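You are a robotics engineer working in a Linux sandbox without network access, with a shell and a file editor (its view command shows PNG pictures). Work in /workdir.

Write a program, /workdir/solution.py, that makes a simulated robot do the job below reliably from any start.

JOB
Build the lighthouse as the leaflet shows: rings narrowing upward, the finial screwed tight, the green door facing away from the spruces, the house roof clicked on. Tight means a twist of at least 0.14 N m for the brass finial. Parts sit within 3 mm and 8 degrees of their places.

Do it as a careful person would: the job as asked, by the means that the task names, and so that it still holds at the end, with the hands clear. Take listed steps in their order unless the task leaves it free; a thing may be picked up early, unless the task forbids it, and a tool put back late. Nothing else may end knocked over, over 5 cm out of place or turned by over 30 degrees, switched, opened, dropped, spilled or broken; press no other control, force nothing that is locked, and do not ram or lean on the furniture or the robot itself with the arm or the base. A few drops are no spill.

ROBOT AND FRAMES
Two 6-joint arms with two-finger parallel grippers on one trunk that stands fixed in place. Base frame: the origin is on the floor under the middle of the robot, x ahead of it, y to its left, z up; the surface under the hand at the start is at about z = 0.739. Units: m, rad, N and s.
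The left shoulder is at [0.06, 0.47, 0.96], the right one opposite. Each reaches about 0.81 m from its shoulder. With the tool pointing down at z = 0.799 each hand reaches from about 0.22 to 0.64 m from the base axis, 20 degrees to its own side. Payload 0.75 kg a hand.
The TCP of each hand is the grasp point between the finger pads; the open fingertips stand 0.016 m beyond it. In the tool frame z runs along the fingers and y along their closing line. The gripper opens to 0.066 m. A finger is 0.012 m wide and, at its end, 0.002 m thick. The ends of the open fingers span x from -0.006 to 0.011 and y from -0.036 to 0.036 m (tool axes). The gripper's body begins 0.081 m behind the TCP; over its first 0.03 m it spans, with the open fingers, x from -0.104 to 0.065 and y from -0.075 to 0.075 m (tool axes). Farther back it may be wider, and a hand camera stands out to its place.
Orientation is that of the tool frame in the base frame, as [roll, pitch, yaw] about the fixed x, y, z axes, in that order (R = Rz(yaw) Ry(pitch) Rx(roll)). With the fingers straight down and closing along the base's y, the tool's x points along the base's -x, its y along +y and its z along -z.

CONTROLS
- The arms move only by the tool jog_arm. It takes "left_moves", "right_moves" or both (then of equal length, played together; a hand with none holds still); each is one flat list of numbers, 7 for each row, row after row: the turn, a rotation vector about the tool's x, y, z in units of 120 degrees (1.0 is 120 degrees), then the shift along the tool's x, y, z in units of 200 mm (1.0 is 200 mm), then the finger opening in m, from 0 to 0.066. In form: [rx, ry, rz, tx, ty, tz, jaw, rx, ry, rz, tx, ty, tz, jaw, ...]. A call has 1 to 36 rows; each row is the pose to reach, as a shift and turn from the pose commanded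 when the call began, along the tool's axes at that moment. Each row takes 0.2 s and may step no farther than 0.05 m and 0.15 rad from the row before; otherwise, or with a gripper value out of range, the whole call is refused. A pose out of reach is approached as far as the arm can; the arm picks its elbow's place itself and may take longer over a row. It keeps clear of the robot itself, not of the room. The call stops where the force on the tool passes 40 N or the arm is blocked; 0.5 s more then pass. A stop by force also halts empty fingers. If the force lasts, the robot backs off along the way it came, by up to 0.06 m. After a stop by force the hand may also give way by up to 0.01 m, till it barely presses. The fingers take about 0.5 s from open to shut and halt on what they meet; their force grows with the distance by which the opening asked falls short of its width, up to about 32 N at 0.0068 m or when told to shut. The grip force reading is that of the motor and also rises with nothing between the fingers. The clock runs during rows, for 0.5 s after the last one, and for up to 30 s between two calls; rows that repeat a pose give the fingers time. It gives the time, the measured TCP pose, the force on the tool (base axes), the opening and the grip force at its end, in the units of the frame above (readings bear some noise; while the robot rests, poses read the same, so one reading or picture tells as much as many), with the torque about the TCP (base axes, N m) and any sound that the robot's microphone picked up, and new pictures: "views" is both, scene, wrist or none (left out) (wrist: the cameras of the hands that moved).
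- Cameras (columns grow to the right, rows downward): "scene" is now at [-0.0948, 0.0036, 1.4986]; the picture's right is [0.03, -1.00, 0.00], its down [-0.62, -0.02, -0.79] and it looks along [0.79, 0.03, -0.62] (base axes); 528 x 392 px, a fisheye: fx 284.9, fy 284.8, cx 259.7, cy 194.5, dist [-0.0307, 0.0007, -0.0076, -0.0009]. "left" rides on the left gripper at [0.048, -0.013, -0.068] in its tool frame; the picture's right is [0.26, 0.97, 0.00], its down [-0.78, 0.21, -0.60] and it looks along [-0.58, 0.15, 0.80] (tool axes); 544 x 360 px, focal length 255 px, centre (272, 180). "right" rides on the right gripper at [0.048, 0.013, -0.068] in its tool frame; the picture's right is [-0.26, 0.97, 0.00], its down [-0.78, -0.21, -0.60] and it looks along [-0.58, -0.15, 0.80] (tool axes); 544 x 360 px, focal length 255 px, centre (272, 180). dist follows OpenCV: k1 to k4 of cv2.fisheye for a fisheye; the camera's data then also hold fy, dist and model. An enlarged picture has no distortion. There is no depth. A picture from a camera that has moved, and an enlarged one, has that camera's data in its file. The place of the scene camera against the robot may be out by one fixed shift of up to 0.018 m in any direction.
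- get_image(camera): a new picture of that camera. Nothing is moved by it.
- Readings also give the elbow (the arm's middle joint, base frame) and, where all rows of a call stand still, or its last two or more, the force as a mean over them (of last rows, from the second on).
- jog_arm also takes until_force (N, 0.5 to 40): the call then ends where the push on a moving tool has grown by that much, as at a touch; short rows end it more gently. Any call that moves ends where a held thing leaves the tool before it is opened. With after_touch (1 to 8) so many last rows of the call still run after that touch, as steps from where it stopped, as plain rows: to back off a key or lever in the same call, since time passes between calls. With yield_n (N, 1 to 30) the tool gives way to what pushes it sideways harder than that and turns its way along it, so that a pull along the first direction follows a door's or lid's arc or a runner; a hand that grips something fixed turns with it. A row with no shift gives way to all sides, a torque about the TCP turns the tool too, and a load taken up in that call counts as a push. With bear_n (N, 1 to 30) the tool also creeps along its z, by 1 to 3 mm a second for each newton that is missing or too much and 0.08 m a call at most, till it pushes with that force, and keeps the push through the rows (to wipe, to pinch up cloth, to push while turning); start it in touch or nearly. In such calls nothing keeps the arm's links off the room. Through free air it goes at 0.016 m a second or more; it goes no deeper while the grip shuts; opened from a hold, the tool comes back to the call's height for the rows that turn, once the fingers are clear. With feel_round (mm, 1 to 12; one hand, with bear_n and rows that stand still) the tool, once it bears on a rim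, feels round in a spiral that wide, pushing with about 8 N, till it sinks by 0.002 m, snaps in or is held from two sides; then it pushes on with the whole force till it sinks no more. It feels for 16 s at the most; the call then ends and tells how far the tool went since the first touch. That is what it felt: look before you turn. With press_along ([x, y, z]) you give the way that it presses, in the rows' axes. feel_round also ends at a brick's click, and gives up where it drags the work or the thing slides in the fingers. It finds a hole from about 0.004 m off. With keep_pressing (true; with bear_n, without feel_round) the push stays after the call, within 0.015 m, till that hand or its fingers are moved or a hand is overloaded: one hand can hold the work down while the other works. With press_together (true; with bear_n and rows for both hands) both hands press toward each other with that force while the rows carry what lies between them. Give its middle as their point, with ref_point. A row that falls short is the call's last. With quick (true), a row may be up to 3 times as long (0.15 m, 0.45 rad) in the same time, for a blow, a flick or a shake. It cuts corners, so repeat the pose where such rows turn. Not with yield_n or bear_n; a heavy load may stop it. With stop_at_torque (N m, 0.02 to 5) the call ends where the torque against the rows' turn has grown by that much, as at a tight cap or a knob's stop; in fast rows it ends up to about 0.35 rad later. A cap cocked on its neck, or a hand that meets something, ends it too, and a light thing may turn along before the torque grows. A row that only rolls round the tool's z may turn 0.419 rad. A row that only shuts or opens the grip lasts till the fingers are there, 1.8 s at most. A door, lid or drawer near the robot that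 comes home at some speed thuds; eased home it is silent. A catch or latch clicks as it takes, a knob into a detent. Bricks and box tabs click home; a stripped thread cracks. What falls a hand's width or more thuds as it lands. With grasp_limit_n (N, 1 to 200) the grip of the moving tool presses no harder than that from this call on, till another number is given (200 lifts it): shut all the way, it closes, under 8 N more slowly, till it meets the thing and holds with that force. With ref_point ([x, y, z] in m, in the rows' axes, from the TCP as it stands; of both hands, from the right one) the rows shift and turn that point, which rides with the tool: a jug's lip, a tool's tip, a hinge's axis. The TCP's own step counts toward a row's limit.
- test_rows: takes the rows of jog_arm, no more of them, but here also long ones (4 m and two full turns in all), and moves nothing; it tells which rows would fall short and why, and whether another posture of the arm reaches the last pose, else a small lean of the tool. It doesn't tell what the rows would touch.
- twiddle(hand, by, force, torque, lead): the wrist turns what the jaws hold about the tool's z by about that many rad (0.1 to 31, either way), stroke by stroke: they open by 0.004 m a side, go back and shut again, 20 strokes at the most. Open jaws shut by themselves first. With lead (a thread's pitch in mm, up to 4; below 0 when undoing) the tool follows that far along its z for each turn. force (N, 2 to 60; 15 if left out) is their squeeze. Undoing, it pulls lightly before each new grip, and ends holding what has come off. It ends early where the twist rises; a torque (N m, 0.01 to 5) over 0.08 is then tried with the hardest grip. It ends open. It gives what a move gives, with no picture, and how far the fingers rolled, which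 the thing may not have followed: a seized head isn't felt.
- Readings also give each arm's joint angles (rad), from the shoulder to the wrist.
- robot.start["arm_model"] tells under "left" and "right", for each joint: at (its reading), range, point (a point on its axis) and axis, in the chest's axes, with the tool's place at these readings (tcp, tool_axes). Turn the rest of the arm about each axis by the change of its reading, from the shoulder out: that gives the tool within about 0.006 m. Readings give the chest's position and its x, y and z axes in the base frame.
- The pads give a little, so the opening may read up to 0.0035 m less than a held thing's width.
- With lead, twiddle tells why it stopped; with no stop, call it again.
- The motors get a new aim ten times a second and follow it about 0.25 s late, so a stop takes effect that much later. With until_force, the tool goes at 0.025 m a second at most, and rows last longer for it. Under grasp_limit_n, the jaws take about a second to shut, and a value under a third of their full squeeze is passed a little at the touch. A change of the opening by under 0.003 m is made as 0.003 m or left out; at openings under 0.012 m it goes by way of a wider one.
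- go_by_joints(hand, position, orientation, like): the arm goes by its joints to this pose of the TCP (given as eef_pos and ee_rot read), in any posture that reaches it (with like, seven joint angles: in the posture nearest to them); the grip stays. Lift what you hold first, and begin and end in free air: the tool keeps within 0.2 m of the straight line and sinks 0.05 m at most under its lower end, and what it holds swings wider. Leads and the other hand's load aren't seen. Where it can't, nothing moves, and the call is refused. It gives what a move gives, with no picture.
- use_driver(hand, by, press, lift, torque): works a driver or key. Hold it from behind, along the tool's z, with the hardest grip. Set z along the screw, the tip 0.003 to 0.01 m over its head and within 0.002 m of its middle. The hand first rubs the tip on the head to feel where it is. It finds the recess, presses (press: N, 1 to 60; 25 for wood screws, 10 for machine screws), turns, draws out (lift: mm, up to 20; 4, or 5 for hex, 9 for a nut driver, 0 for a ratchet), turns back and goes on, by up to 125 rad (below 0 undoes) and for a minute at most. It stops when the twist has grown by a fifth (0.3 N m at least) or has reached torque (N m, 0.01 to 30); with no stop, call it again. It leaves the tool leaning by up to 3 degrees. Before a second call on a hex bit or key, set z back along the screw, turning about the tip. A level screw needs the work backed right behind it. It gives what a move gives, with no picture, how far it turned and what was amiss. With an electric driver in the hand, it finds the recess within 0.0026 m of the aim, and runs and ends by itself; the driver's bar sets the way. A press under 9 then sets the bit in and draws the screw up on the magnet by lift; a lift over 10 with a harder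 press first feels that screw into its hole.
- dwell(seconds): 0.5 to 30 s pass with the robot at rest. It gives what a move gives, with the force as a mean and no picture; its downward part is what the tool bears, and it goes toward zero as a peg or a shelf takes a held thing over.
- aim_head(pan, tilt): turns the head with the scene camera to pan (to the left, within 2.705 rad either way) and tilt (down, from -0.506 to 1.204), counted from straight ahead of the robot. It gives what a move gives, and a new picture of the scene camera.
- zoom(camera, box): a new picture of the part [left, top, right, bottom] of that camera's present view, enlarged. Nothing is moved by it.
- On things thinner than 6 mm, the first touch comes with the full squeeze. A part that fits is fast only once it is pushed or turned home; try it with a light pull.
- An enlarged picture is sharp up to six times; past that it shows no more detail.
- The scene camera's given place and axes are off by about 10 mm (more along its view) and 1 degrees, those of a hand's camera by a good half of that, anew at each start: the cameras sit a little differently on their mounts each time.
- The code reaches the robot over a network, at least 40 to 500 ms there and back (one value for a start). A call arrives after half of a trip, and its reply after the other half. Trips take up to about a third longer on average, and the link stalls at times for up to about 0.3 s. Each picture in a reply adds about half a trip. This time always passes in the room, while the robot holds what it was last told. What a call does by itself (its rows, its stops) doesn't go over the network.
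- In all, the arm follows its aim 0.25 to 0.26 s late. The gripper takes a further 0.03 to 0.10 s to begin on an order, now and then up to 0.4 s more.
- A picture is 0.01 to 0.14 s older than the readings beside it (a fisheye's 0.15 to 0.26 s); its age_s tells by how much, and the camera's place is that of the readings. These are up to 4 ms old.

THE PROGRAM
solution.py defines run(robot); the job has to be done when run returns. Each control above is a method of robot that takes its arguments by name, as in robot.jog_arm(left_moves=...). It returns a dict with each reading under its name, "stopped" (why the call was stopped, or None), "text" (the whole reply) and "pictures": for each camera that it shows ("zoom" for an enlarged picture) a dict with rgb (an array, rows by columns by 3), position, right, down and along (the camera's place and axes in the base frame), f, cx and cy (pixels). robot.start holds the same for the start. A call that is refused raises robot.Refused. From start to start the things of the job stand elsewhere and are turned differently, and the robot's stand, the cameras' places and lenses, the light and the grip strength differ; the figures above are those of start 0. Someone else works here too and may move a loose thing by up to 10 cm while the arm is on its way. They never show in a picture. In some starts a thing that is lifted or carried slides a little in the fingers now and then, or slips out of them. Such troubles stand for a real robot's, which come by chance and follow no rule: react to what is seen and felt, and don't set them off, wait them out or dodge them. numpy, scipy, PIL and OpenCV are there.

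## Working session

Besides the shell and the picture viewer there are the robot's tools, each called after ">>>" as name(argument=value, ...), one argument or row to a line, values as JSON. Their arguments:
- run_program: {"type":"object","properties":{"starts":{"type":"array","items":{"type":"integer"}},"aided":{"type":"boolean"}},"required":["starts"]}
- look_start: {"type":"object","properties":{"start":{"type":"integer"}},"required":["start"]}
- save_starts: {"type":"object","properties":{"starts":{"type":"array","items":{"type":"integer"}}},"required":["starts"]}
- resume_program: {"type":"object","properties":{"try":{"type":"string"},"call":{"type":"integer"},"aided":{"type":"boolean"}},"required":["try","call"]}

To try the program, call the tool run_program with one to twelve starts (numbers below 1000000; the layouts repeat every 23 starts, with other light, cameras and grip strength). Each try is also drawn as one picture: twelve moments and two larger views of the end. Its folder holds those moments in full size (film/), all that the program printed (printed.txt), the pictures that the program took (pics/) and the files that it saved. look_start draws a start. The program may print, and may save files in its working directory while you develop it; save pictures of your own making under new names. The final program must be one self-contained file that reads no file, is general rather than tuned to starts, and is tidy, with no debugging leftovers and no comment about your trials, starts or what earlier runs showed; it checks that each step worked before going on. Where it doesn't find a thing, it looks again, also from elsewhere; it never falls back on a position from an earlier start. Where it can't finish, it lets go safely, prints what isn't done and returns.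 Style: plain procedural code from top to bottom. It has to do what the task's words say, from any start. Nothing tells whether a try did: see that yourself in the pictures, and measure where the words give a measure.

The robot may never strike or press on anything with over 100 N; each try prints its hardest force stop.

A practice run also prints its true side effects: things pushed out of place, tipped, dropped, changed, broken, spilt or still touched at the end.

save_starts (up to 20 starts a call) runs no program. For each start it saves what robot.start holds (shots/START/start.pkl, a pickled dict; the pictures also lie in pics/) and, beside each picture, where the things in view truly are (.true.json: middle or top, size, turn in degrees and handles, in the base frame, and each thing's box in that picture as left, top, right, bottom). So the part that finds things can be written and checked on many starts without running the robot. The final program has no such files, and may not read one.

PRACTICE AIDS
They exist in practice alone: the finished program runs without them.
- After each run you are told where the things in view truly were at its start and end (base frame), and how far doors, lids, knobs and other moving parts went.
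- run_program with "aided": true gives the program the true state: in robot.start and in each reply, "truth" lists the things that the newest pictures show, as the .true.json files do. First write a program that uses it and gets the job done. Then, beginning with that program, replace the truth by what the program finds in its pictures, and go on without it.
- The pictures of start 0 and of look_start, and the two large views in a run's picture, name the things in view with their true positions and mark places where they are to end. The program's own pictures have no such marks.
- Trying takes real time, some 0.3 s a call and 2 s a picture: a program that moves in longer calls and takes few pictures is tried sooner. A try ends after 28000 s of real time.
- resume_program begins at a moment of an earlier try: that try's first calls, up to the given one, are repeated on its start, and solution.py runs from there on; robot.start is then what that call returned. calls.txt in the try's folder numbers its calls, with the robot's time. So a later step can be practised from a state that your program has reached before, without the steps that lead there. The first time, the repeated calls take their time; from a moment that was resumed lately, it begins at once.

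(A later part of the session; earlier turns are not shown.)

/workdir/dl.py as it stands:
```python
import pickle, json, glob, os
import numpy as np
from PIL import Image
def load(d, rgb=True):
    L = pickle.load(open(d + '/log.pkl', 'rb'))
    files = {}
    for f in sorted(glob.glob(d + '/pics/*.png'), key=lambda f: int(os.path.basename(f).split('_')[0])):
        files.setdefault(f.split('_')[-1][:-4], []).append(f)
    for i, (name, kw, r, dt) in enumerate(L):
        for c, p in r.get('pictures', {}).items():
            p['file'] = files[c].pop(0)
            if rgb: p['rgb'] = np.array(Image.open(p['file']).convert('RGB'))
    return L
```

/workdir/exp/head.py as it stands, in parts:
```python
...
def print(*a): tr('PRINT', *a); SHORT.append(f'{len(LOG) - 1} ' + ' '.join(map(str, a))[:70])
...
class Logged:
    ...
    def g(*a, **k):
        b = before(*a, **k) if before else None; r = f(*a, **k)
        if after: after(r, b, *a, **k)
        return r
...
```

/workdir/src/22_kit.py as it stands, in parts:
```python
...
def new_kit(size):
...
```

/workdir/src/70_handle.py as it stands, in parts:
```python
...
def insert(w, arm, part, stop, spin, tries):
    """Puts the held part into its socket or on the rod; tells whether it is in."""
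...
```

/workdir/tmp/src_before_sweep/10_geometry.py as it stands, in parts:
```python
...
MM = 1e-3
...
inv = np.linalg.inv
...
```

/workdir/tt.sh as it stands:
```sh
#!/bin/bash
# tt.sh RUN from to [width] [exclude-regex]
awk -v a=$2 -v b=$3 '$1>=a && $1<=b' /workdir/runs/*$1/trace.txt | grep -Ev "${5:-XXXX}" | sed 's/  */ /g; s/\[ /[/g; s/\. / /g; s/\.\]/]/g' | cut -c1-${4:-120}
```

```bash
cd /workdir && cat > tmp/g1.py <<'E'
import sys; sys.path.insert(0,'/workdir')
from dev import *
kit=new_kit(0.96)
def first_touch(part):
    p=(np.einsum('gij,nj->gni',inv(part.grasps)[:,:3,:3],part.shell)+inv(part.grasps)[:,None,:3,3])/MM
    t=(16-p[...,2])/58.6
    between=(t>0)&(p[...,0]>-1.3-19.8*t)&(p[...,0]<8.9+11.8*t)
    return (2*(np.abs(p[...,1])-5.1*t)*between).max(1)
b=kit[0]; g=first_touch(b).reshape(2,2,44,6)
print(len(b.shell))
for i,p in enumerate(np.arange(-150,180,7.5)):
    if i%2==0: print(p,np.round(g[0,0,i],1),np.round(g[1,0,i],1))
E
python3 tmp/g1.py; grep -n "def shell" -A8 src/20_mesh.py
```

```text
877
-150.0 [18.9 18.1 18.7 18.8 19.9 17.9] [18.4 19.5 19.1 18.7 18.3 19.8]
-135.0 [18.3 18.  18.6 19.5 19.8 18. ] [18.5 19.6 19.3 19.  18.6 19.9]
-120.0 [17.6 17.8 18.4 19.2 19.6 17.8] [18.6 19.7 19.5 19.3 17.  20. ]
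-105.0 [17.2 17.6 18.2 18.5 19.3 18. ] [18.8 19.8 19.7 18.4 16.3 20.2]
-90.0 [16.9 17.4 17.9 18.7 19.1 17.8] [18.9 20.  20.  18.2 16.5 20.3]
-75.0 [16.6 17.2 17.7 18.4 19.  17.6] [19.1 20.1 20.2 18.4 16.8 20.5]
-60.0 [16.7 17.3 17.9 18.4 18.9 17.7] [19.2 20.3 20.5 19.5 17.7 20.6]
-45.0 [16.8 17.5 17.8 18.4 18.8 17.7] [19.4 20.4 20.7 19.4 17.5 20.7]
-30.0 [16.3 17.3 17.7 18.1 18.5 17.7] [19.4 20.5 20.3 19.1 16.9 20.8]
-15.0 [16.  17.  17.4 17.8 18.3 17.3] [19.5 20.5 20.1 18.6 16.3 20.3]
0.0 [15.8 16.9 17.3 17.8 18.3 17.2] [19.5 20.6 19.7 17.9 15.8 20.4]
15.0 [16.  17.  17.4 17.8 18.3 17.3] [19.5 20.5 20.1 18.2 15.8 20.4]
30.0 [16.3 17.3 17.7 18.1 18.5 17.7] [19.4 20.5 20.3 19.1 15.8 20.8]
45.0 [16.4 17.3 17.8 18.2 18.8 17.6] [19.4 20.4 20.7 18.9 17.1 20.7]
60.0 [16.3 17.4 17.9 18.4 18.8 17.6] [19.2 20.3 20.5 18.7 16.9 20.6]
75.0 [16.7 17.5 17.8 18.5 19.1 17.7] [19.1 20.1 20.2 18.5 16.1 20.5]
90.0 [16.8 17.6 18.1 18.7 19.2 17.9] [18.9 20.  20.  18.2 16.3 20.3]
105.0 [17.1 17.9 18.3 19.  19.4 18.1] [18.8 19.8 19.7 18.4 16.7 20.2]
120.0 [17.7 18.  18.5 19.4 19.7 17.9] [18.6 19.7 19.5 19.3 17.9 20. ]
135.0 [18.4 18.8 18.7 19.5 19.9 18.1] [18.5 19.6 19.3 19.  18.6 19.9]
150.0 [19.4 18.  18.6 18.8 19.9 17.9] [18.4 19.5 19.1 18.7 18.3 19.8]
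165.0 [19.6 18.1 18.7 18.7 19.5 17.9] [18.4 19.4 19.  18.6 18.1 19.8]
```

```bash
cd /workdir && cat > tmp/g1.py <<'E'
import sys; sys.path.insert(0,'/workdir')
from dev import *
kit=new_kit(0.96)
def first_touch(part):
    p=(np.einsum('gij,nj->gni',inv(part.grasps)[:,:3,:3],part.mesh['V'])+inv(part.grasps)[:,None,:3,3])/MM
    t=(16-p[...,2])/58.6
    between=(t>0)&(p[...,0]>-1.3-19.8*t)&(p[...,0]<8.9+11.8*t)
    return (2*(np.abs(p[...,1])-5.1*t)*between).max(1)
b=kit[0]; g=first_touch(b).reshape(2,2,44,6)
for i,p in enumerate(np.arange(-150,180,7.5)):
    if abs(p)<80: print(p,np.round(g[0,0,i],1))
E
python3 tmp/g1.py; cat exp/bell1.py; cat tmp/variant.py; grep -n "=====" runs/031_start42/trace.txt | head -3;  grep -n "=====" runs/031_start36/trace.txt | head -3
```

```text
-75.0 [13.2 13.3 14.3 14.4 15.9 11.8]
-67.5 [13.  13.2 14.2 14.4 18.2 13.5]
-60.0 [13.8 13.9 14.1 15.3 18.  13.4]
-52.5 [16.  14.6 14.9 17.5 18.9 14.1]
-45.0 [16.8 16.8 17.1 18.4 18.8 14.7]
-37.5 [16.5 17.5 17.9 18.2 18.6 16.9]
-30.0 [16.3 17.3 17.7 18.1 18.5 17.7]
-22.5 [16.1 17.1 17.5 17.9 18.4 17.5]
-15.0 [16.  17.  17.4 17.8 18.3 17.3]
-7.5 [15.9 16.9 17.4 17.8 18.3 17.3]
0.0 [15.8 16.9 17.3 17.8 18.3 17.2]
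7.5 [15.9 16.9 17.4 17.8 18.3 17.3]
15.0 [16.  17.  17.4 17.8 18.3 17.3]
22.5 [16.1 17.1 17.5 17.9 18.4 17.5]
30.0 [16.3 17.3 17.7 18.1 18.5 17.7]
37.5 [15.5 16.5 16.9 18.2 18.6 16.9]
45.0 [15.7 14.4 17.1 17.4 18.8 14.7]
52.5 [12.7 13.7 14.9 17.5 18.9 14.1]
60.0 [12.8 13.9 14.1 15.3 18.  13.4]
67.5 [13.  13.2 14.2 14.4 15.7 13.5]
75.0 [13.2 11.5 14.3 14.4 15.9 11.8]
def again(robot, run, call, hand):
    w = restore(robot, '/workdir/runs/' + run, call); arm = w.arms[hand]
    arm.way = np.zeros(6); arm.command = links(hand, arm.angles - lag(arm, arm.angles, arm.way))[0]; arm.aim = arm.q
    return w, arm
def body(robot):
    L = pickle.load(open('/workdir/runs/031_start42/log.pkl', 'rb'))
    def show(k):
        r = robot.get_image(camera='right'); tr('SHOW', k, [(t['centre'], t['yaw'], t['tilt']) for t in r['truth'] if t['name'] in ('granite ledge', 'fog bell')])
    robot.jog_arm(**L[195][1]); robot.start = {}
    w, arm = again(robot, '031_start42', 168, 'right'); arm.jaw = 0.0
    exec(open('/workdir/tmp/variant.py').read(), {**globals(), **locals()})
    grip(w, arm, 0.048); show('open')
    for k in range(3):
        robot.dwell(seconds=2); show('d')
run = guarded(body)
def state():
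    r = robot.get_image(camera='right'); s = {t['name']: t for t in r['truth']}; b = s.get('fog bell'); led = s['granite ledge']
    if not b: return '-', True
    off = (np.array(b['centre']) - led['centre'] - about(2, led['yaw'] * DEG) @ [-.0607, -.0545, -.071]) / MM
    return f"{off[0]:.0f},{off[1]:.0f},{off[2]:.0f}y{b['yaw']:.0f}t{b['tilt']}".replace('-0', '0'), norm(off[:2]) > 3
home = shifted(arm.tcp, 0.003 * arm.tcp[:3, 2] + 0.003 * unit(arm.tcp[:3, 2] * [1, 1, 0])); rng = np.random.default_rng(3)
axis = apply(arm.tcp, np.array([3.3, 0, 11]) * MM) - 0.018 * Z
onward(w, arm, [0.003 * Z])
for k in range(21):
    if k:
        T = pose(turn([*rng.normal(0, .7 * DEG, 2), -2 * DEG]), axis) @ shifted(arm.tcp, -axis)
        drive(w, arm, [arm.aim, *line(arm.hand, arm.aim, shifted(T, np.array([*rng.normal(0, .7, 2), 4]) * MM))], 0.003); arm.friction = 1
        lower(w, arm, home[2, 3] - 4 * MM, 5, 4); relax(w, arm)
    g = arm.gap; out = [state()]; grip(w, arm, 0.048); robot.dwell(seconds=2.5); out += [state()]; robot.dwell(seconds=1); out += [state()]
    tr('CYC', k, round(g / MM, 1), *[o[0] for o in out])
    if out[-1][1] or out[-1] != out[-2]: break
    for _ in range(4):
        if norm((arm.tcp - home)[:3, 3]) > MM or _ == 0: move(w, arm, home)
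    grip(w, arm, 0.0); arm.aim = arm.q
57:168 ===== bell post 441s
94:251 ===== spruce 678s
140:356 ===== shed 982s
42:112 ===== spruce 303s
66:143 ===== spruce 355s
91:175 ===== bell post 403s
```

```bash
cd /workdir && ./tt.sh 031_start42 168 260 150
```

```text
168 plan bell post 2.0 g0.5r30>30G0
168 plan house 1.0 g0.1r-8>-7G0
168 plan shed 1.2 g0.1r-15>-15G0
168 plan spruce 0.9 g0.1r-15>-15G0
168 plan spruce 1.0 g0.1r-23>-22G0
168 plan spruce 0.7 g0.1r-8>-7G0
168 towed off by [-1.1 0.7 0 ] [0 -0 -2.2] [0.66, 0.525]
168 ===== bell post 441s
168 plan bell post 1.9 g0.1r-38>-37G0
170 inspect [-2.8 1.5 2.3] [-0 0 -3.5] 0.86 tilt 0
170 plan bell post 1.9 g0.2r-37>-37G0
172 inspect [-0.2 1.9 0.2] [0 0 2.9] 0.82 tilt 0
172 plan bell post 1.8 g0.2r-37>-37G0
178 grip 0.0 () gap 16.7 off [-1.6 1.1 -0.3] F [-5.1 -1 1.6]
179 on 15.0 [698.9 -413.8 784.6] lag -7.8 F [4.5 0.8 -3.1]
180 on 25.0 [697.4 -414.5 808.2] lag -9.2 F [2.4 -0.4 -2.2]
182 inhand [1.2 -0.3 0.6] [1.4 0.6 -1.1] 0.78
182 seat [-0.1 0 0.3] [0 0.1 -0 ] [(209, 0.97)]
184 inhand [0 -0.1 0 ] [0.2 -0.2 -0.2] 0.79
184 seat [-0.3 0.1 0.4] [-0 0 -0] [(202, 0.98)]
184 enter q [1.05, 0.94, 1.03, -0.73, 1.04, 1.6] give 1.32
187 appr [-0.5 -0.8 1.9] aim [0 0] rot [0 -0.1 -0.1] F [-1.8 -3.5 1 ]
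188 on -2.6 [0.1 0.5 1.2] lag 1.4 F [-2 -4.7 1 ]
189 on -2.6 [0.2 0.4 -1.2] lag 1.6 F [-2 -2.5 1.5]
190 on -2.6 [-0.1 -0 -5.4] lag 0.0 F [-3.3 -4.4 1.2]
191 on -5.3 [0 0.2 -10.4] lag 0.3 F [-3.2 -3.6 1.1]
192 on -5.3 [0.3 0.1 -11.3] lag 4.7 F [-5 -4.7 4.6]
193 on -5.3 [1.2 0.2 -11.4] lag 9.9 F [-9.4 -9.8 11.3]
194 inhand [0.4 -0 -0.5] [0.4 2.4 -0.2] 0.73
194 sits True [0.6 0.3 0.4] [-0.1 2.3 -0.1]
194 let go [1.2 0.2 9.9] rot [-0.2 -0.2 -0.1] F [-9.4 -9.8 11.3] M [-0.32, 0.12, -0.12] roll 0.113 gap 16.7 grip 33.2
196 grip 0.04892693920780879 () gap 48.6 off [-5.9 1.4 -3 ] F [-2.5 -4.4 1 ]
212 PRINT ledge moved 110.4
213 confirm False [0.1, 0.0]
213 PRINT unconfirmed bell post
213 tow right [45 75 -0] [0 -0 18.2] over 0.41>0.04
226 PRINT ledge moved 120.6
240 PRINT ledge moved 148.2
251 plan shed 1.0 g0.1r0>-0G0
251 plan house 0.5 g0.0r-0>0G0
251 plan spruce 0.6 g0.1r-0>0G0
251 plan spruce 1.0 g0.1r-15>-15G0
251 plan spruce 1.0 g0.1r23>22G0
251 towed off by [-225.9 -67.5 0 ] [-0 0 -85.8] [0.613, 0.355]
251 ===== spruce 678s
251 plan spruce 1.0 g0.1r-15>-15G0
253 inspect [-1.4 1.3 0.7] [-0 0 -0.9] 0.81 tilt 0
253 plan spruce 0.9 g0.1r-15>-15G0
259 grip 0.0 () gap 25.5 off [-0.8 -1.8 1 ] F [-1.6 -0.8 1.1]
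260 on 15.0 [131.8 -170.1 -8.1] lag -0.5 F [2.5 1 -1.9]
```

```bash
cd /workdir && cat fs.sh; ./fs.sh 027_start33 027_start24 027_start26 030_start37 030_start43 030_start44 030_start45 031_start35 031_start36 031_start38 031_start39 031_start63 | cut -c1-420
```

```text
#!/bin/bash
# fs.sh RUN : compact finial strokes
for r in "$@"; do echo "## $r"; sed -n '/===== finial/,$p' /workdir/runs/*$r/trace.txt | python3 -c "
import sys,re
o=[]
for l in sys.stdin:
    m=re.search(r'swing (\d+).*M \[.*, (.*)\] roll (\S+) gap (\S+)',l); l=re.sub(r'\[ ','[',re.sub(r' +',' ',l.strip()))
    if m: o.append(f'{float(m[2])*100:.0f}')
    elif 'grip 0.0 ' in l: o.append('|'+l.split()[0]+('g' if '(20' in l else 'G'))
    elif re.search('PRINT|stroke|caught|confirm|heard',l): o.append('<'+l[:70]+'>')
print(' '.join(o))"; done
## 027_start33
|846G <862 caught False []> <871 caught True []> <875 stroke left lean 0 angle 300 [-1.06, 0.54, 1.12, 0.0, 1.48, -2.63]> |881g 0 2 4 |893g 6 5 1 |903g 9 8 2 |913g 4 8 4 |925g 4 0 5 |936g 5 2 1 |953g 2 1 3 |964g 1 -1 0 |975g 19 11 9 |985g 28 22 19 13 8 31 <1002 confirm True [0.69, 0.76]> <1014 PRINT The lighthouse is built.>
## 027_start24
|802G <817 caught True []> <822 stroke left lean 8 angle 150 [-0.83, 0.74, 0.76, 0.13, 1.61, -1.35> |831g 2 4 5 |839g 6 7 2 |847g 6 8 3 |857g 3 4 6 |867g 1 6 0 |877g 2 5 6 |886g 1 8 4 |895g 5 7 7 |905g 8 5 6 |914g 8 10 10 |922g 5 7 5 |937g 1 4 3 |946g 14 16 10 |955g 23 23 15 13 8 14 28 <972 PRINT ledge moved 4.9> <973 confirm True [0.72, 0.8]> <985 PRINT The lighthouse is built.>
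## 027_start26
|848G <865 caught False []> <875 caught True []> <880 stroke left lean 0 angle 300 [-0.89, 0.58, 1.01, 0.0, 1.55, -2.46]> |888g 0 2 4 |900g 0 2 4 |911g 3 4 3 |921g 3 -1 -1 |933g 5 3 4 |944g 4 4 5 |955g 3 4 1 |966g 5 2 4 |977g 12 11 9 |987g 6 20 17 |998g 9 20 24 24 16 10 12 <1015 PRINT ledge moved 3.6> <1016 confirm False [0.69, 0.78]> <1016 PRINT unconfirmed finial> |1024G <1027 PRINT finial: stopped in row 6 (left h
## 030_start37
|882G <899 caught True []> <903 stroke right lean 0 angle 300 [0.89, 0.51, 1.13, 0.0, 1.5, -2.51]> |907g 3 0 1 |917g 5 2 2 |931g 0 4 -3 |941g 4 0 0 |954g 5 -2 3 |965g -1 3 2 |976g 1 0 5 |987g 14 11 21 |998g 9 14 23 27 21 22 12 <1017 confirm True [0.63, 0.88]> <1029 PRINT The lighthouse is built.>
## 030_start43
|872G <888 caught False []> <900 caught True []> <904 stroke left lean 0 angle 300 [-0.91, 0.44, 1.25, 0.0, 1.45, -2.49]> |910g 6 5 8 |921g 1 7 4 |934g 3 4 6 |945g 2 6 0 |955g 5 4 6 |966g 5 3 4 |976g 23 19 17 |987g 9 15 27 33 <1002 confirm True [0.65, 0.84]> <1014 PRINT The lighthouse is built.>
## 030_start44
|792G <809 caught True []> <813 stroke left lean 0 angle 300 [-0.89, 0.57, 1.09, 0.0, 1.48, -2.46]> |819g 2 3 3 |832g 1 4 7 |842g 9 5 5 |859g 3 1 7 |872g 5 3 2 |884g 0 5 4 |896g 8 17 16 |909g 9 21 30 <923 confirm True [0.63, 0.85]> <935 PRINT The lighthouse is built.>
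## 030_start45
|841G <859 caught True []> <863 stroke right lean 0 angle 300 [0.97, 0.55, 1.12, 0.0, 1.47, -2.43]> |868g 6 3 3 |879g 7 1 1 |890g 6 4 1 |901g 4 8 5 |912g 5 3 5 |929g 4 1 1 |939g 2 5 5 |951g 8 17 13 |964g 16 20 28 22 22 16 14 <983 confirm True [0.65, 0.91]> <995 PRINT The lighthouse is built.>
## 031_start35
|988G <1007 caught False []> <1018 caught False []> <1030 caught False []> <1049 caught True []> <1054 stroke right lean 0 angle 300 [0.94, 0.36, 1.42, 0.0, 1.36, -2.47> |1058g 1 2 3 |1069g 1 4 1 |1079g 4 6 5 |1090g 6 2 4 |1102g 4 0 2 |1112g -1 6 4 |1123g 3 1 -2 |1133g <1134 PRINT finial: stopped in row 29 (right hand): the held thing left> <1154 PRINT ledge moved 49.6> <1154 stroke right lean 0 angle 300 [0.94, 0.33
## 031_start36
|830G |855G <873 caught True []> <877 stroke left lean 0 angle 300 [-0.93, 0.36, 1.4, 0.0, 1.38, -2.5]> |881g 5 4 7 |892g 3 4 0 |902g 2 1 7 |913g 3 2 2 |930g 11 8 2 |942g 7 5 1 |954g 5 4 3 |967g 25 26 19 |979g 31 <991 confirm True [0.68, 0.8]> <1003 PRINT The lighthouse is built.>
## 031_start38
|793G <811 caught False []> <823 caught True []> <826 ~ jog_arm heard: thud> <827 stroke right lean 0 angle 300 [1.06, 0.61, 0.95, 0.0, 1.58, -2.6]> |832g <832 PRINT finial: it is not on the stud> |864G <880 caught True []> <884 stroke right lean 0 angle 300 [1.06, 0.61, 0.95, 0.0, 1.58, -2.6]> |891g 3 0 5 |901g 3 2 0 |911g 5 4 3 |922g 3 5 4 |935g 4 4 3 |948g -1 2 2 |960g 8 14 8 <965 PRINT finial: stopped in row 2 (r
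## 031_start39
|852G <871 caught False []> <883 caught False []> <895 caught False []> <913 caught False []> <927 caught True []> <931 stroke right lean 0 angle 300 [0.91, 0.69, 0.85, 0.0, 1.61, -2.49]> |936g 2 5 1 |948g 4 2 5 |958g 4 4 7 |970g 3 3 5 |980g 4 5 5 |992g 2 3 1 |1002g 5 15 11 |1014g 14 22 26 21 16 15 7 <1033 confirm True [0.64, 0.89]> <1045 PRINT The lighthouse is built.>
## 031_start63
|863G <882 caught True []> <886 stroke right lean 0 angle 300 [0.91, 0.4, 1.36, 0.0, 1.38, -2.49]> |892g 6 3 5 |903g 6 6 1 |913g 4 2 2 |924g 3 0 7 |934g 7 4 5 |944g 6 7 3 |955g 21 6 13 <961 ~ jog_arm heard: thud> |967g 12 18 25 29 <983 confirm True [0.65, 0.91]> <995 PRINT The lighthouse is built.>
```

```bash
cd /workdir && ./tt.sh 031_start35 1123 1200 190 | grep -v "seat\|plan" | head -40; echo; ./tt.sh 031_start38 955 1010 190 | grep -v "seat\|plan" | head -30; echo; ./tt.sh 031_start63 953 968 190 | grep -v "seat\|plan"
```

```text
1123 grip 0.0 (20,) gap 19.7 off [0.8 0 -0.7] F [-2.7 -4.2 -0.3]
1125 swing 270 [0.4 -0.6 0.1] rot [-0.1 0.3 -0.3] F [2.8 4.6 1.6] M [-0.04, 0.03, 0.03] roll 0.030 gap 19.7 grip 18.7
1126 swing 15 [0.4 -0.6 -0 ] rot [-0.1 -0.2 -0.5] F [3.6 1.8 0.3] M [0.06, 0.06, 0.01] roll 0.010 gap 19.7 grip 18.7
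1127 swing 15 [0.2 -0.5 0 ] rot [-0.3 -0.2 -0.1] F [4.5 5.8 1.6] M [-0.09, 0.02, -0.02] roll -0.020 gap 19.7 grip 18.5
1129 grip 0.036 () gap 35.7 off [-0.1 0.2 -0.1] F [0.6 0.5 -0.5]
1131 swing -300 [-1.5 0.1 0.1] rot [-0.2 -0 -0.2] F [2.5 5.3 0.9] M [-0.07, 0.07, 0.01] roll 0.011 gap 35.7 grip 0.0
1131 twist 0.03 turns 5.8 3978s
1132 straddle [-0 -0 0.5] in tool [4.6 -0.2 19.9]
1133 grip 0.0 (20,) gap 19.5 off [-1.7 -0.4 0.2] F [2.5 4.2 0.3]
1134 ~ jog_arm stopped in row 29 (right hand): the held thing left the tool; the commanded pose is now the measured one
1134 PRINT finial: stopped in row 29 (right hand): the held thing left the tool; the commanded pose is now the measured one
1136 let go [0 0 0] rot [0 0 -0] F [1.5 1.6 0.8] M [-0.06, 0.1, 0.0] roll 0.001 gap 0.0 grip 25.9
1138 grip 0.052 () gap 51.8 off [0.2 -0.3 0 ] F [-0.3 -0 -1.9]
1154 PRINT ledge moved 49.6
1154 --- try 3 finial
1154 sits True [0 0 0] [0 -0 0]
1154 saved
1154 stroke right lean 0 angle 300 [0.94, 0.33, 1.46, 0.0, 1.34, -2.46]
1158 straddle [0 -0 0.6] in tool [3.6 0.3 18.8]
1159 grip 0.0 (20,) gap 19.8 off [-0.4 -0.2 1.9] F [0.2 -0.5 3.5]
1161 swing 270 [0.3 -0.3 -0.2] rot [0.1 0.1 0.6] F [2.7 4.1 1.9] M [-0.05, 0.1, 0.13] roll 0.130 gap 19.8 grip 21.7
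1162 swing 15 [0.3 0.3 -0 ] rot [0.1 -0 0.5] F [3.4 3.7 0 ] M [-0.06, 0.09, 0.04] roll 0.040 gap 19.2 grip 19.7
1163 swing 15 [0.2 0 0.1] rot [0.1 -0 0.8] F [2.9 3.8 1.2] M [-0.05, 0.05, 0.14] roll 0.140 gap 19.4 grip 20.0
1165 grip 0.036 () gap 36.3 off [-0 0 -0.1] F [-0 0.2 -0.4]
1167 swing -300 [0.4 -0.1 -0.7] rot [0.1 -0.1 -0.2] F [2.6 3.5 1 ] M [-0.08, 0.07, -0.03] roll -0.030 gap 36.3 grip 0.1
1167 twist 0.14 turns 6.7 4364s
1169 straddle [-0 -0 0.4] in tool [2.6 -0 21 ]
1170 grip 0.0 (20,) gap 19.8 off [0.5 0.2 -1.1] F [-0.7 -0.5 -1.3]
1172 swing 270 [0.1 -0.3 0 ] rot [0.1 0 0.3] F [3.1 3.9 0.9] M [-0.07, 0.08, 0.11] roll 0.110 gap 19.8 grip 21.0
1173 swing 15 [0.1 0.4 0.2] rot [0.1 -0 0 ] F [2.8 3.9 1 ] M [-0.06, 0.09, 0.1] roll 0.100 gap 19.2 grip 19.4
1174 swing 15 [0.2 0.2 0.1] rot [0.2 -0.2 0.2] F [4.1 4.3 1.2] M [-0.09, 0.07, 0.15] roll 0.150 gap 19.4 grip 19.6
1176 grip 0.036 () gap 36.3 off [0.6 0.3 -0.1] F [1.7 2.4 1.3]
1178 swing -300 [-0.3 -0.2 -0.1] rot [0 -0.1 -0.1] F [2.9 3.2 0 ] M [-0.05, 0.09, -0.01] roll -0.010 gap 36.3 grip 0.1
1178 twist 0.15 turns 7.5 4570s
1179 straddle [0 -0 0.6] in tool [3 -0.5 19.8]
1180 grip 0.0 (200,) gap 19.5 off [-0.6 -0 0.2] F [2.1 3.6 0 ]
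1181 swing 7 [0 -0 0.1] rot [0.1 -0.1 0.3] F [-1.9 -1 0 ] M [0.03, -0.06, 0.14] roll 0.140 gap 19.4 grip 33.1
1182 swing 7 [-0.2 0 0.1] rot [-0.1 -0 0.3] F [-1.6 -1.9 0.4] M [-0.04, 0.08, 0.11] roll 0.110 gap 19.0 grip 32.8
1183 swing 7 [-0.4 0.1 0.2] rot [-0.2 0.2 0.7] F [-1 -1.2 -0.1] M [-0.07, -0.04, 0.15] roll 0.150 gap 18.7 grip 32.5
1184 swing 7 [-0.4 -0 0.3] rot [-0.2 0.1 1.3] F [-1.3 -2.6 0 ] M [-0.13, 0.09, 0.28] roll 0.281 gap 18.9 grip 32.8

956 swing -300 [-0.6 -1.3 0.5] rot [-0.1 0.2 -0.1] F [-1.2 -0.6 -2.2] M [0.08, -0.06, 0.01] roll 0.010 gap 35.9 grip 0.0
956 twist 0.02 turns 5.0 3139s
959 straddle [-0 -0 1.2] in tool [3.2 0.7 20 ]
960 grip 0.0 (20,) gap 19.8 off [-0.5 0 0.2] F [-2.5 -4.5 -0.7]
962 swing 270 [2.5 -4.1 0.1] rot [-0.6 0 0.1] F [5.2 4.6 1.4] M [-0.07, 0.03, 0.08] roll 0.081 gap 20.0 grip 19.7
963 swing 15 [1 -5.6 0.3] rot [-0.6 0.2 0.4] F [0 -4 0.1] M [-0.02, -0.05, 0.14] roll 0.139 gap 19.0 grip 18.9
964 swing 15 [-1.9 -4.5 0.6] rot [-0.7 0.4 0.1] F [-0.6 -1 1.5] M [-0.05, 0.03, 0.08] roll 0.080 gap 17.4 grip 19.5
965 ~ jog_arm stopped in row 2 (right hand): the held thing left the tool; the commanded pose is now the measured one
965 PRINT finial: stopped in row 2 (right hand): the held thing left the tool; the commanded pose is now the measured one
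967 let go [0.2 -0.7 0.4] rot [0 0.1 -0 ] F [-0.2 -0.1 0.6] M [-0.08, 0.01, 0.0] roll -0.001 gap 0.0 grip 25.8
969 grip 0.052 () gap 51.5 off [0.2 0.6 -0.6] F [1 2.1 -0.9]
975 PRINT ledge moved 14.5
975 --- try 5 finial
975 sits True [0 0 -0] [0 0 0]
975 saved
975 stroke right lean 0 angle 300 [1.08, 0.61, 0.95, 0.0, 1.58, -2.58]
981 straddle [-0 -0 0.9] in tool [3.7 -1.1 19.6]
982 grip 0.0 (20,) gap 20.3 off [-0.2 -0.3 -2.7] F [1.5 4.8 -0.1]
983 ~ jog_arm stopped in row 17 (right hand): the held thing left the tool; the commanded pose is now the measured one
983 PRINT finial: stopped in row 17 (right hand): the held thing left the tool; the commanded pose is now the measured one
985 let go [-3.9 2.2 -0.1] rot [0.2 0.4 0.4] F [-2 2.4 -0.2] M [0.17, 0.01, -0.03] roll -0.030 gap 0.0 grip 26.1
987 grip 0.052 () gap 51.7 off [0.8 -0.3 -1.2] F [0.6 2.7 -1.2]
993 PRINT ledge moved 3.1
993 --- try 6 finial
993 sits True [0 0 0] [0 0 0]
993 saved
993 stroke right lean 0 angle 300 [1.08, 0.61, 0.96, 0.0, 1.57, -2.58]
999 straddle [0 0 0.8] in tool [3.4 0.9 20.9]
1000 grip 0.0 (20,) gap 20.3 off [0.8 -0.7 -1.1] F [-1.9 -3.5 0.3]
1002 swing 270 [1.2 0.4 0.2] rot [0.2 -0.1 0.6] F [1.5 2.2 -0.5] M [0.11, -0.06, 0.22] roll 0.220 gap 20.3 grip 21.5

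954 straddle [0 -0 0.2] in tool [3.3 0.3 20.1]
955 grip 0.0 (20,) gap 19.9 off [0.2 -0.1 -0.8] F [-3 -4.5 -0 ]
957 swing 270 [1.9 -5.8 1.4] rot [-0.9 -0 0.3] F [-1.4 -5.5 2.3] M [-0.01, -0.03, 0.21] roll 0.210 gap 19.1 grip 15.6
958 swing 15 [0.6 -6.6 2.9] rot [-0.8 0.1 -0.2] F [-1.4 -6 2.1] M [-0.1, 0.08, 0.06] roll 0.062 gap 16.9 grip 15.6
959 swing 15 [-1.9 -6 4.5] rot [-0.8 0.4 0.2] F [-5.6 -9.1 2.5] M [-0.11, -0.02, 0.13] roll 0.129 gap 12.4 grip 13.4
961 ~ jog_arm heard: thud
961 grip 0.036 () gap 35.5 off [-1.1 -0.3 0.7] F [0.3 0.3 0.3]
963 swing -300 [-1.1 -1 -0.2] rot [-0.3 0.4 -0.2] F [-0.9 0.6 -2 ] M [0.1, -0.02, -0.05] roll -0.048 gap 35.5 grip 0.0
963 twist 0.21 turns 5.8 3812s
966 straddle [0 -0 0.1] in tool [3.7 0.6 19.5]
967 grip 0.0 (200,) gap 19.5 off [-0.1 -0.1 0.5] F [1.1 1.8 0.2]
968 swing 7 [1.1 0.1 0.1] rot [0.2 -0.1 0.7] F [3.8 2.3 0 ] M [-0.13, 0.0, 0.12] roll 0.120 gap 19.1 grip 26.6
```

```bash
cd /workdir && for r in 031_start35 031_start39 031_start42 031_start36 031_start38 031_start63 030_start37 030_start41 030_start43 030_start45 030_start44 030_start40; do echo "## $r"; grep -A7 -E "^[0-9]+ tow " runs/$r/trace.txt | grep -E "tow|grip 0.0 |let go|stopped|moved" | grep -v "~ jog" | head -7 | sed 's/  */ /g; s/\[ /[/g' | cut -c1-130; done
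```

```text
## 031_start35
86 tow right [-270. -30. 0.] [0. -0. -69.1] over 3.50>0.00
93 grip 0.0 () gap 8.6 off [-2. 0. 0.] F [-2.6 -3. 2.2]
94 PRINT bell post: stopped in row 33 (right hand): the held thing left the tool; the commanded pose is now the measured one
96 let go [0. 0. 0.] rot [0. 0. 0.] F [-1.1 -1.6 0.5] M [0.11, 0.05, 0.05] roll -0.029 gap 0.0 grip 25.7
100 PRINT right arm: stopped in row 26 (right hand): the force on the tool passed its limit at 40 N (the readings are from after t
116 tow right [-150. 90. -0.] [0. 0. -52.9] over 0.73>0.00
123 grip 0.0 () gap 8.6 off [-0.1 0.3 0.7] F [-1.9 -1.5 1.4]
## 031_start39
87 tow right [-105. -60. 0.] [-0. -0. 22.3] over 1.98>0.02
105 grip 0.0 () gap 9.0 off [0. 0.2 0.5] F [-2.9 -4.3 2.1]
106 PRINT shed: stopped in row 19 (right hand): the held thing left the tool; the commanded pose is now the measured one
108 let go [-0. -0.1 -0.1] rot [-0. 0. -0.1] F [-0.2 -0.8 0. ] M [0.01, -0.06, -0.03] roll -0.005 gap 0.0 grip 19.6
127 PRINT ledge moved 94.2
127 towed off by [44.9 9.3 -0. ] [-0. 0. -2.3] [0.614, 0.539]
## 031_start42
86 tow right [-165. -45. 0.] [-0. 0. -39.] over 2.83>0.46
93 grip 0.0 () gap 8.8 off [0.2 -0.4 -0.3] F [-4.8 -3.7 2.2]
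94 PRINT bell post: stopped in row 12 (right hand): the held thing left the tool; the commanded pose is now the measured one
96 let go [-0.1 -0.2 -0.1] rot [-0.1 0.1 0. ] F [-1.5 -2.2 0.5] M [0.06, 0.01, 0.07] roll -0.003 gap 0.0 grip 25.4
114 PRINT ledge moved 59.2
114 towed off by [130.7 11.7 -0. ] [0. -0. 25.] [0.751, 0.626]
114 tow right [-135. 0. -0.] [-0. 0. -28.] over 1.85>0.35
## 031_start36
85 tow left [-180. -0. 0.] [0. -0. 56.1] over 0.92>0.05
87 ledge moved 0.7
92 grip 0.0 () gap 7.0 off [-1.8 1.1 0.8] F [-1.3 1.1 1.7]
95 let go [10.2 5.5 -0.2] rot [-0.1 -0.5 1. ] F [5.2 5.4 -0.6] M [-0.13, -0.04, -0.08] roll 0.069 gap 7.0 grip 33.1
101 ledge moved 2.2
## 031_start38
86 tow left [-90. -60. 0.] [-0. -0. 27.1] over 0.76>0.01
93 grip 0.0 () gap 9.1 off [0.3 1.2 0.5] F [-4.1 2.9 2.1]
95 let go [14.1 8. -6.7] rot [1.1 -0.1 1.9] F [9. 0.4 -0.8] M [-0.04, 0.06, -0.2] roll -0.049 gap 4.7 grip 32.9
101 PRINT ledge moved 20.4
## 031_start63
86 tow right [-255. -60. -0.] [0. -0. -76.5] over 6.17>0.01
93 grip 0.0 () gap 9.2 off [0.2 0.2 1. ] F [-4.4 -3.8 1.6]
96 let go [3.9 -4.8 -3.7] rot [-0.4 -0.1 -1.4] F [-0.6 -11.3 0. ] M [0.14, -0.18, 0.03] roll -0.159 gap 9.2 grip 26.8
103 PRINT ledge moved 39.6
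## 030_start37
85 tow right [-180. -75. -0.] [0. 0. -50.1] over 6.77>0.24
92 grip 0.0 () gap 6.8 off [-1.9 0.1 0.8] F [-2.6 -1.3 2.1]
95 let go [12.6 -16.6 -2.9] rot [-0.9 0.1 -2.4] F [3.9 -15. 2.3] M [-0.03, -0.05, 0.11] roll 0.043 gap 7.2 grip 25.1
101 PRINT ledge moved 21.3
112 tow right [-45. 15. 0.] [0. -0. -12.9] over 0.32>0.01
119 grip 0.0 () gap 9.4 off [0.5 0.4 1.3] F [-2.5 -4.6 1.8]
121 let go [10.5 -11.9 -1.9] rot [-0.8 -0.4 -2.1] F [1.4 -16.2 3.8] M [0.12, -0.15, 0.04] roll -0.124 gap 9.4 grip 24.8
## 030_start41
86 tow left [-165. -0. -0.] [-0. 0. 48.7] over 0.88>0.01
93 grip 0.0 () gap 9.0 off [-0.2 -0.3 1.3] F [-2.2 2.5 2. ]
95 let go [3.4 4.2 -3.9] rot [0. 0.2 0.5] F [3.7 3.1 0.2] M [-0.07, 0.01, -0.12] roll -0.030 gap 9.0 grip 32.8
101 PRINT ledge moved 11.6
## 030_start43
86 tow left [-105. 30. -0.] [0. 0. 34.4] over 1.58>0.43
93 grip 0.0 () gap 9.0 off [-0.8 -0.5 -0.2] F [-4.5 3.5 2.5]
95 let go [5.5 4. -0.9] rot [0.1 -0. -0. ] F [6.3 0. -1. ] M [0.05, 0.17, -0.12] roll -0.170 gap 9.2 grip 32.1
101 PRINT ledge moved 7.1
112 tow left [-105. -60. -0.] [-0. 0. 38.] over 0.48>0.11
120 grip 0.0 () gap 7.0 off [0.8 0.1 0.2] F [-5.8 4.7 2.9]
122 let go [4. 9.4 -4.5] rot [1. 0.6 1.5] F [0.1 11. -0.2] M [-0.02, -0.01, -0.09] roll -0.026 gap 7.3 grip 31.9
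## 030_start45
86 tow right [-150. -105. 0.] [0. 0. 43.] over 3.32>0.03
93 grip 0.0 () gap 8.8 off [0.4 0.2 0.1] F [-5.2 -5.9 3.3]
95 let go [12.5 -7. -4.7] rot [-0.3 -0.1 -1.7] F [12. 0.6 0.2] M [0.02, -0.13, -0.08] roll 0.051 gap 9.1 grip 31.1
101 PRINT ledge moved 25.8
## 030_start44
86 tow left [-180. -75. -0.] [-0. 0. 54.4] over 1.62>0.02
93 grip 0.0 () gap 8.6 off [0.7 0.1 0.4] F [-3.5 2.3 2. ]
96 let go [2.5 8.7 -6.4] rot [0.9 1. 1.5] F [-0.9 11.6 -1.4] M [-0.08, 0.02, 0.01] roll 0.043 gap 8.6 grip 32.8
102 PRINT ledge moved 17.6
## 030_start40
86 tow right [-255. -60. 0.] [-0. 0. -76.7] over 6.22>0.01
93 grip 0.0 () gap 7.0 off [-2.2 -0.8 1.5] F [-2.5 -4. 1.1]
96 let go [8.1 -5.8 -2.7] rot [-0.2 -0.3 -1.1] F [3.5 -8.4 0.2] M [0.08, -0.11, 0.01] roll -0.101 gap 6.2 grip 30.8
102 PRINT ledge moved 35.8
```

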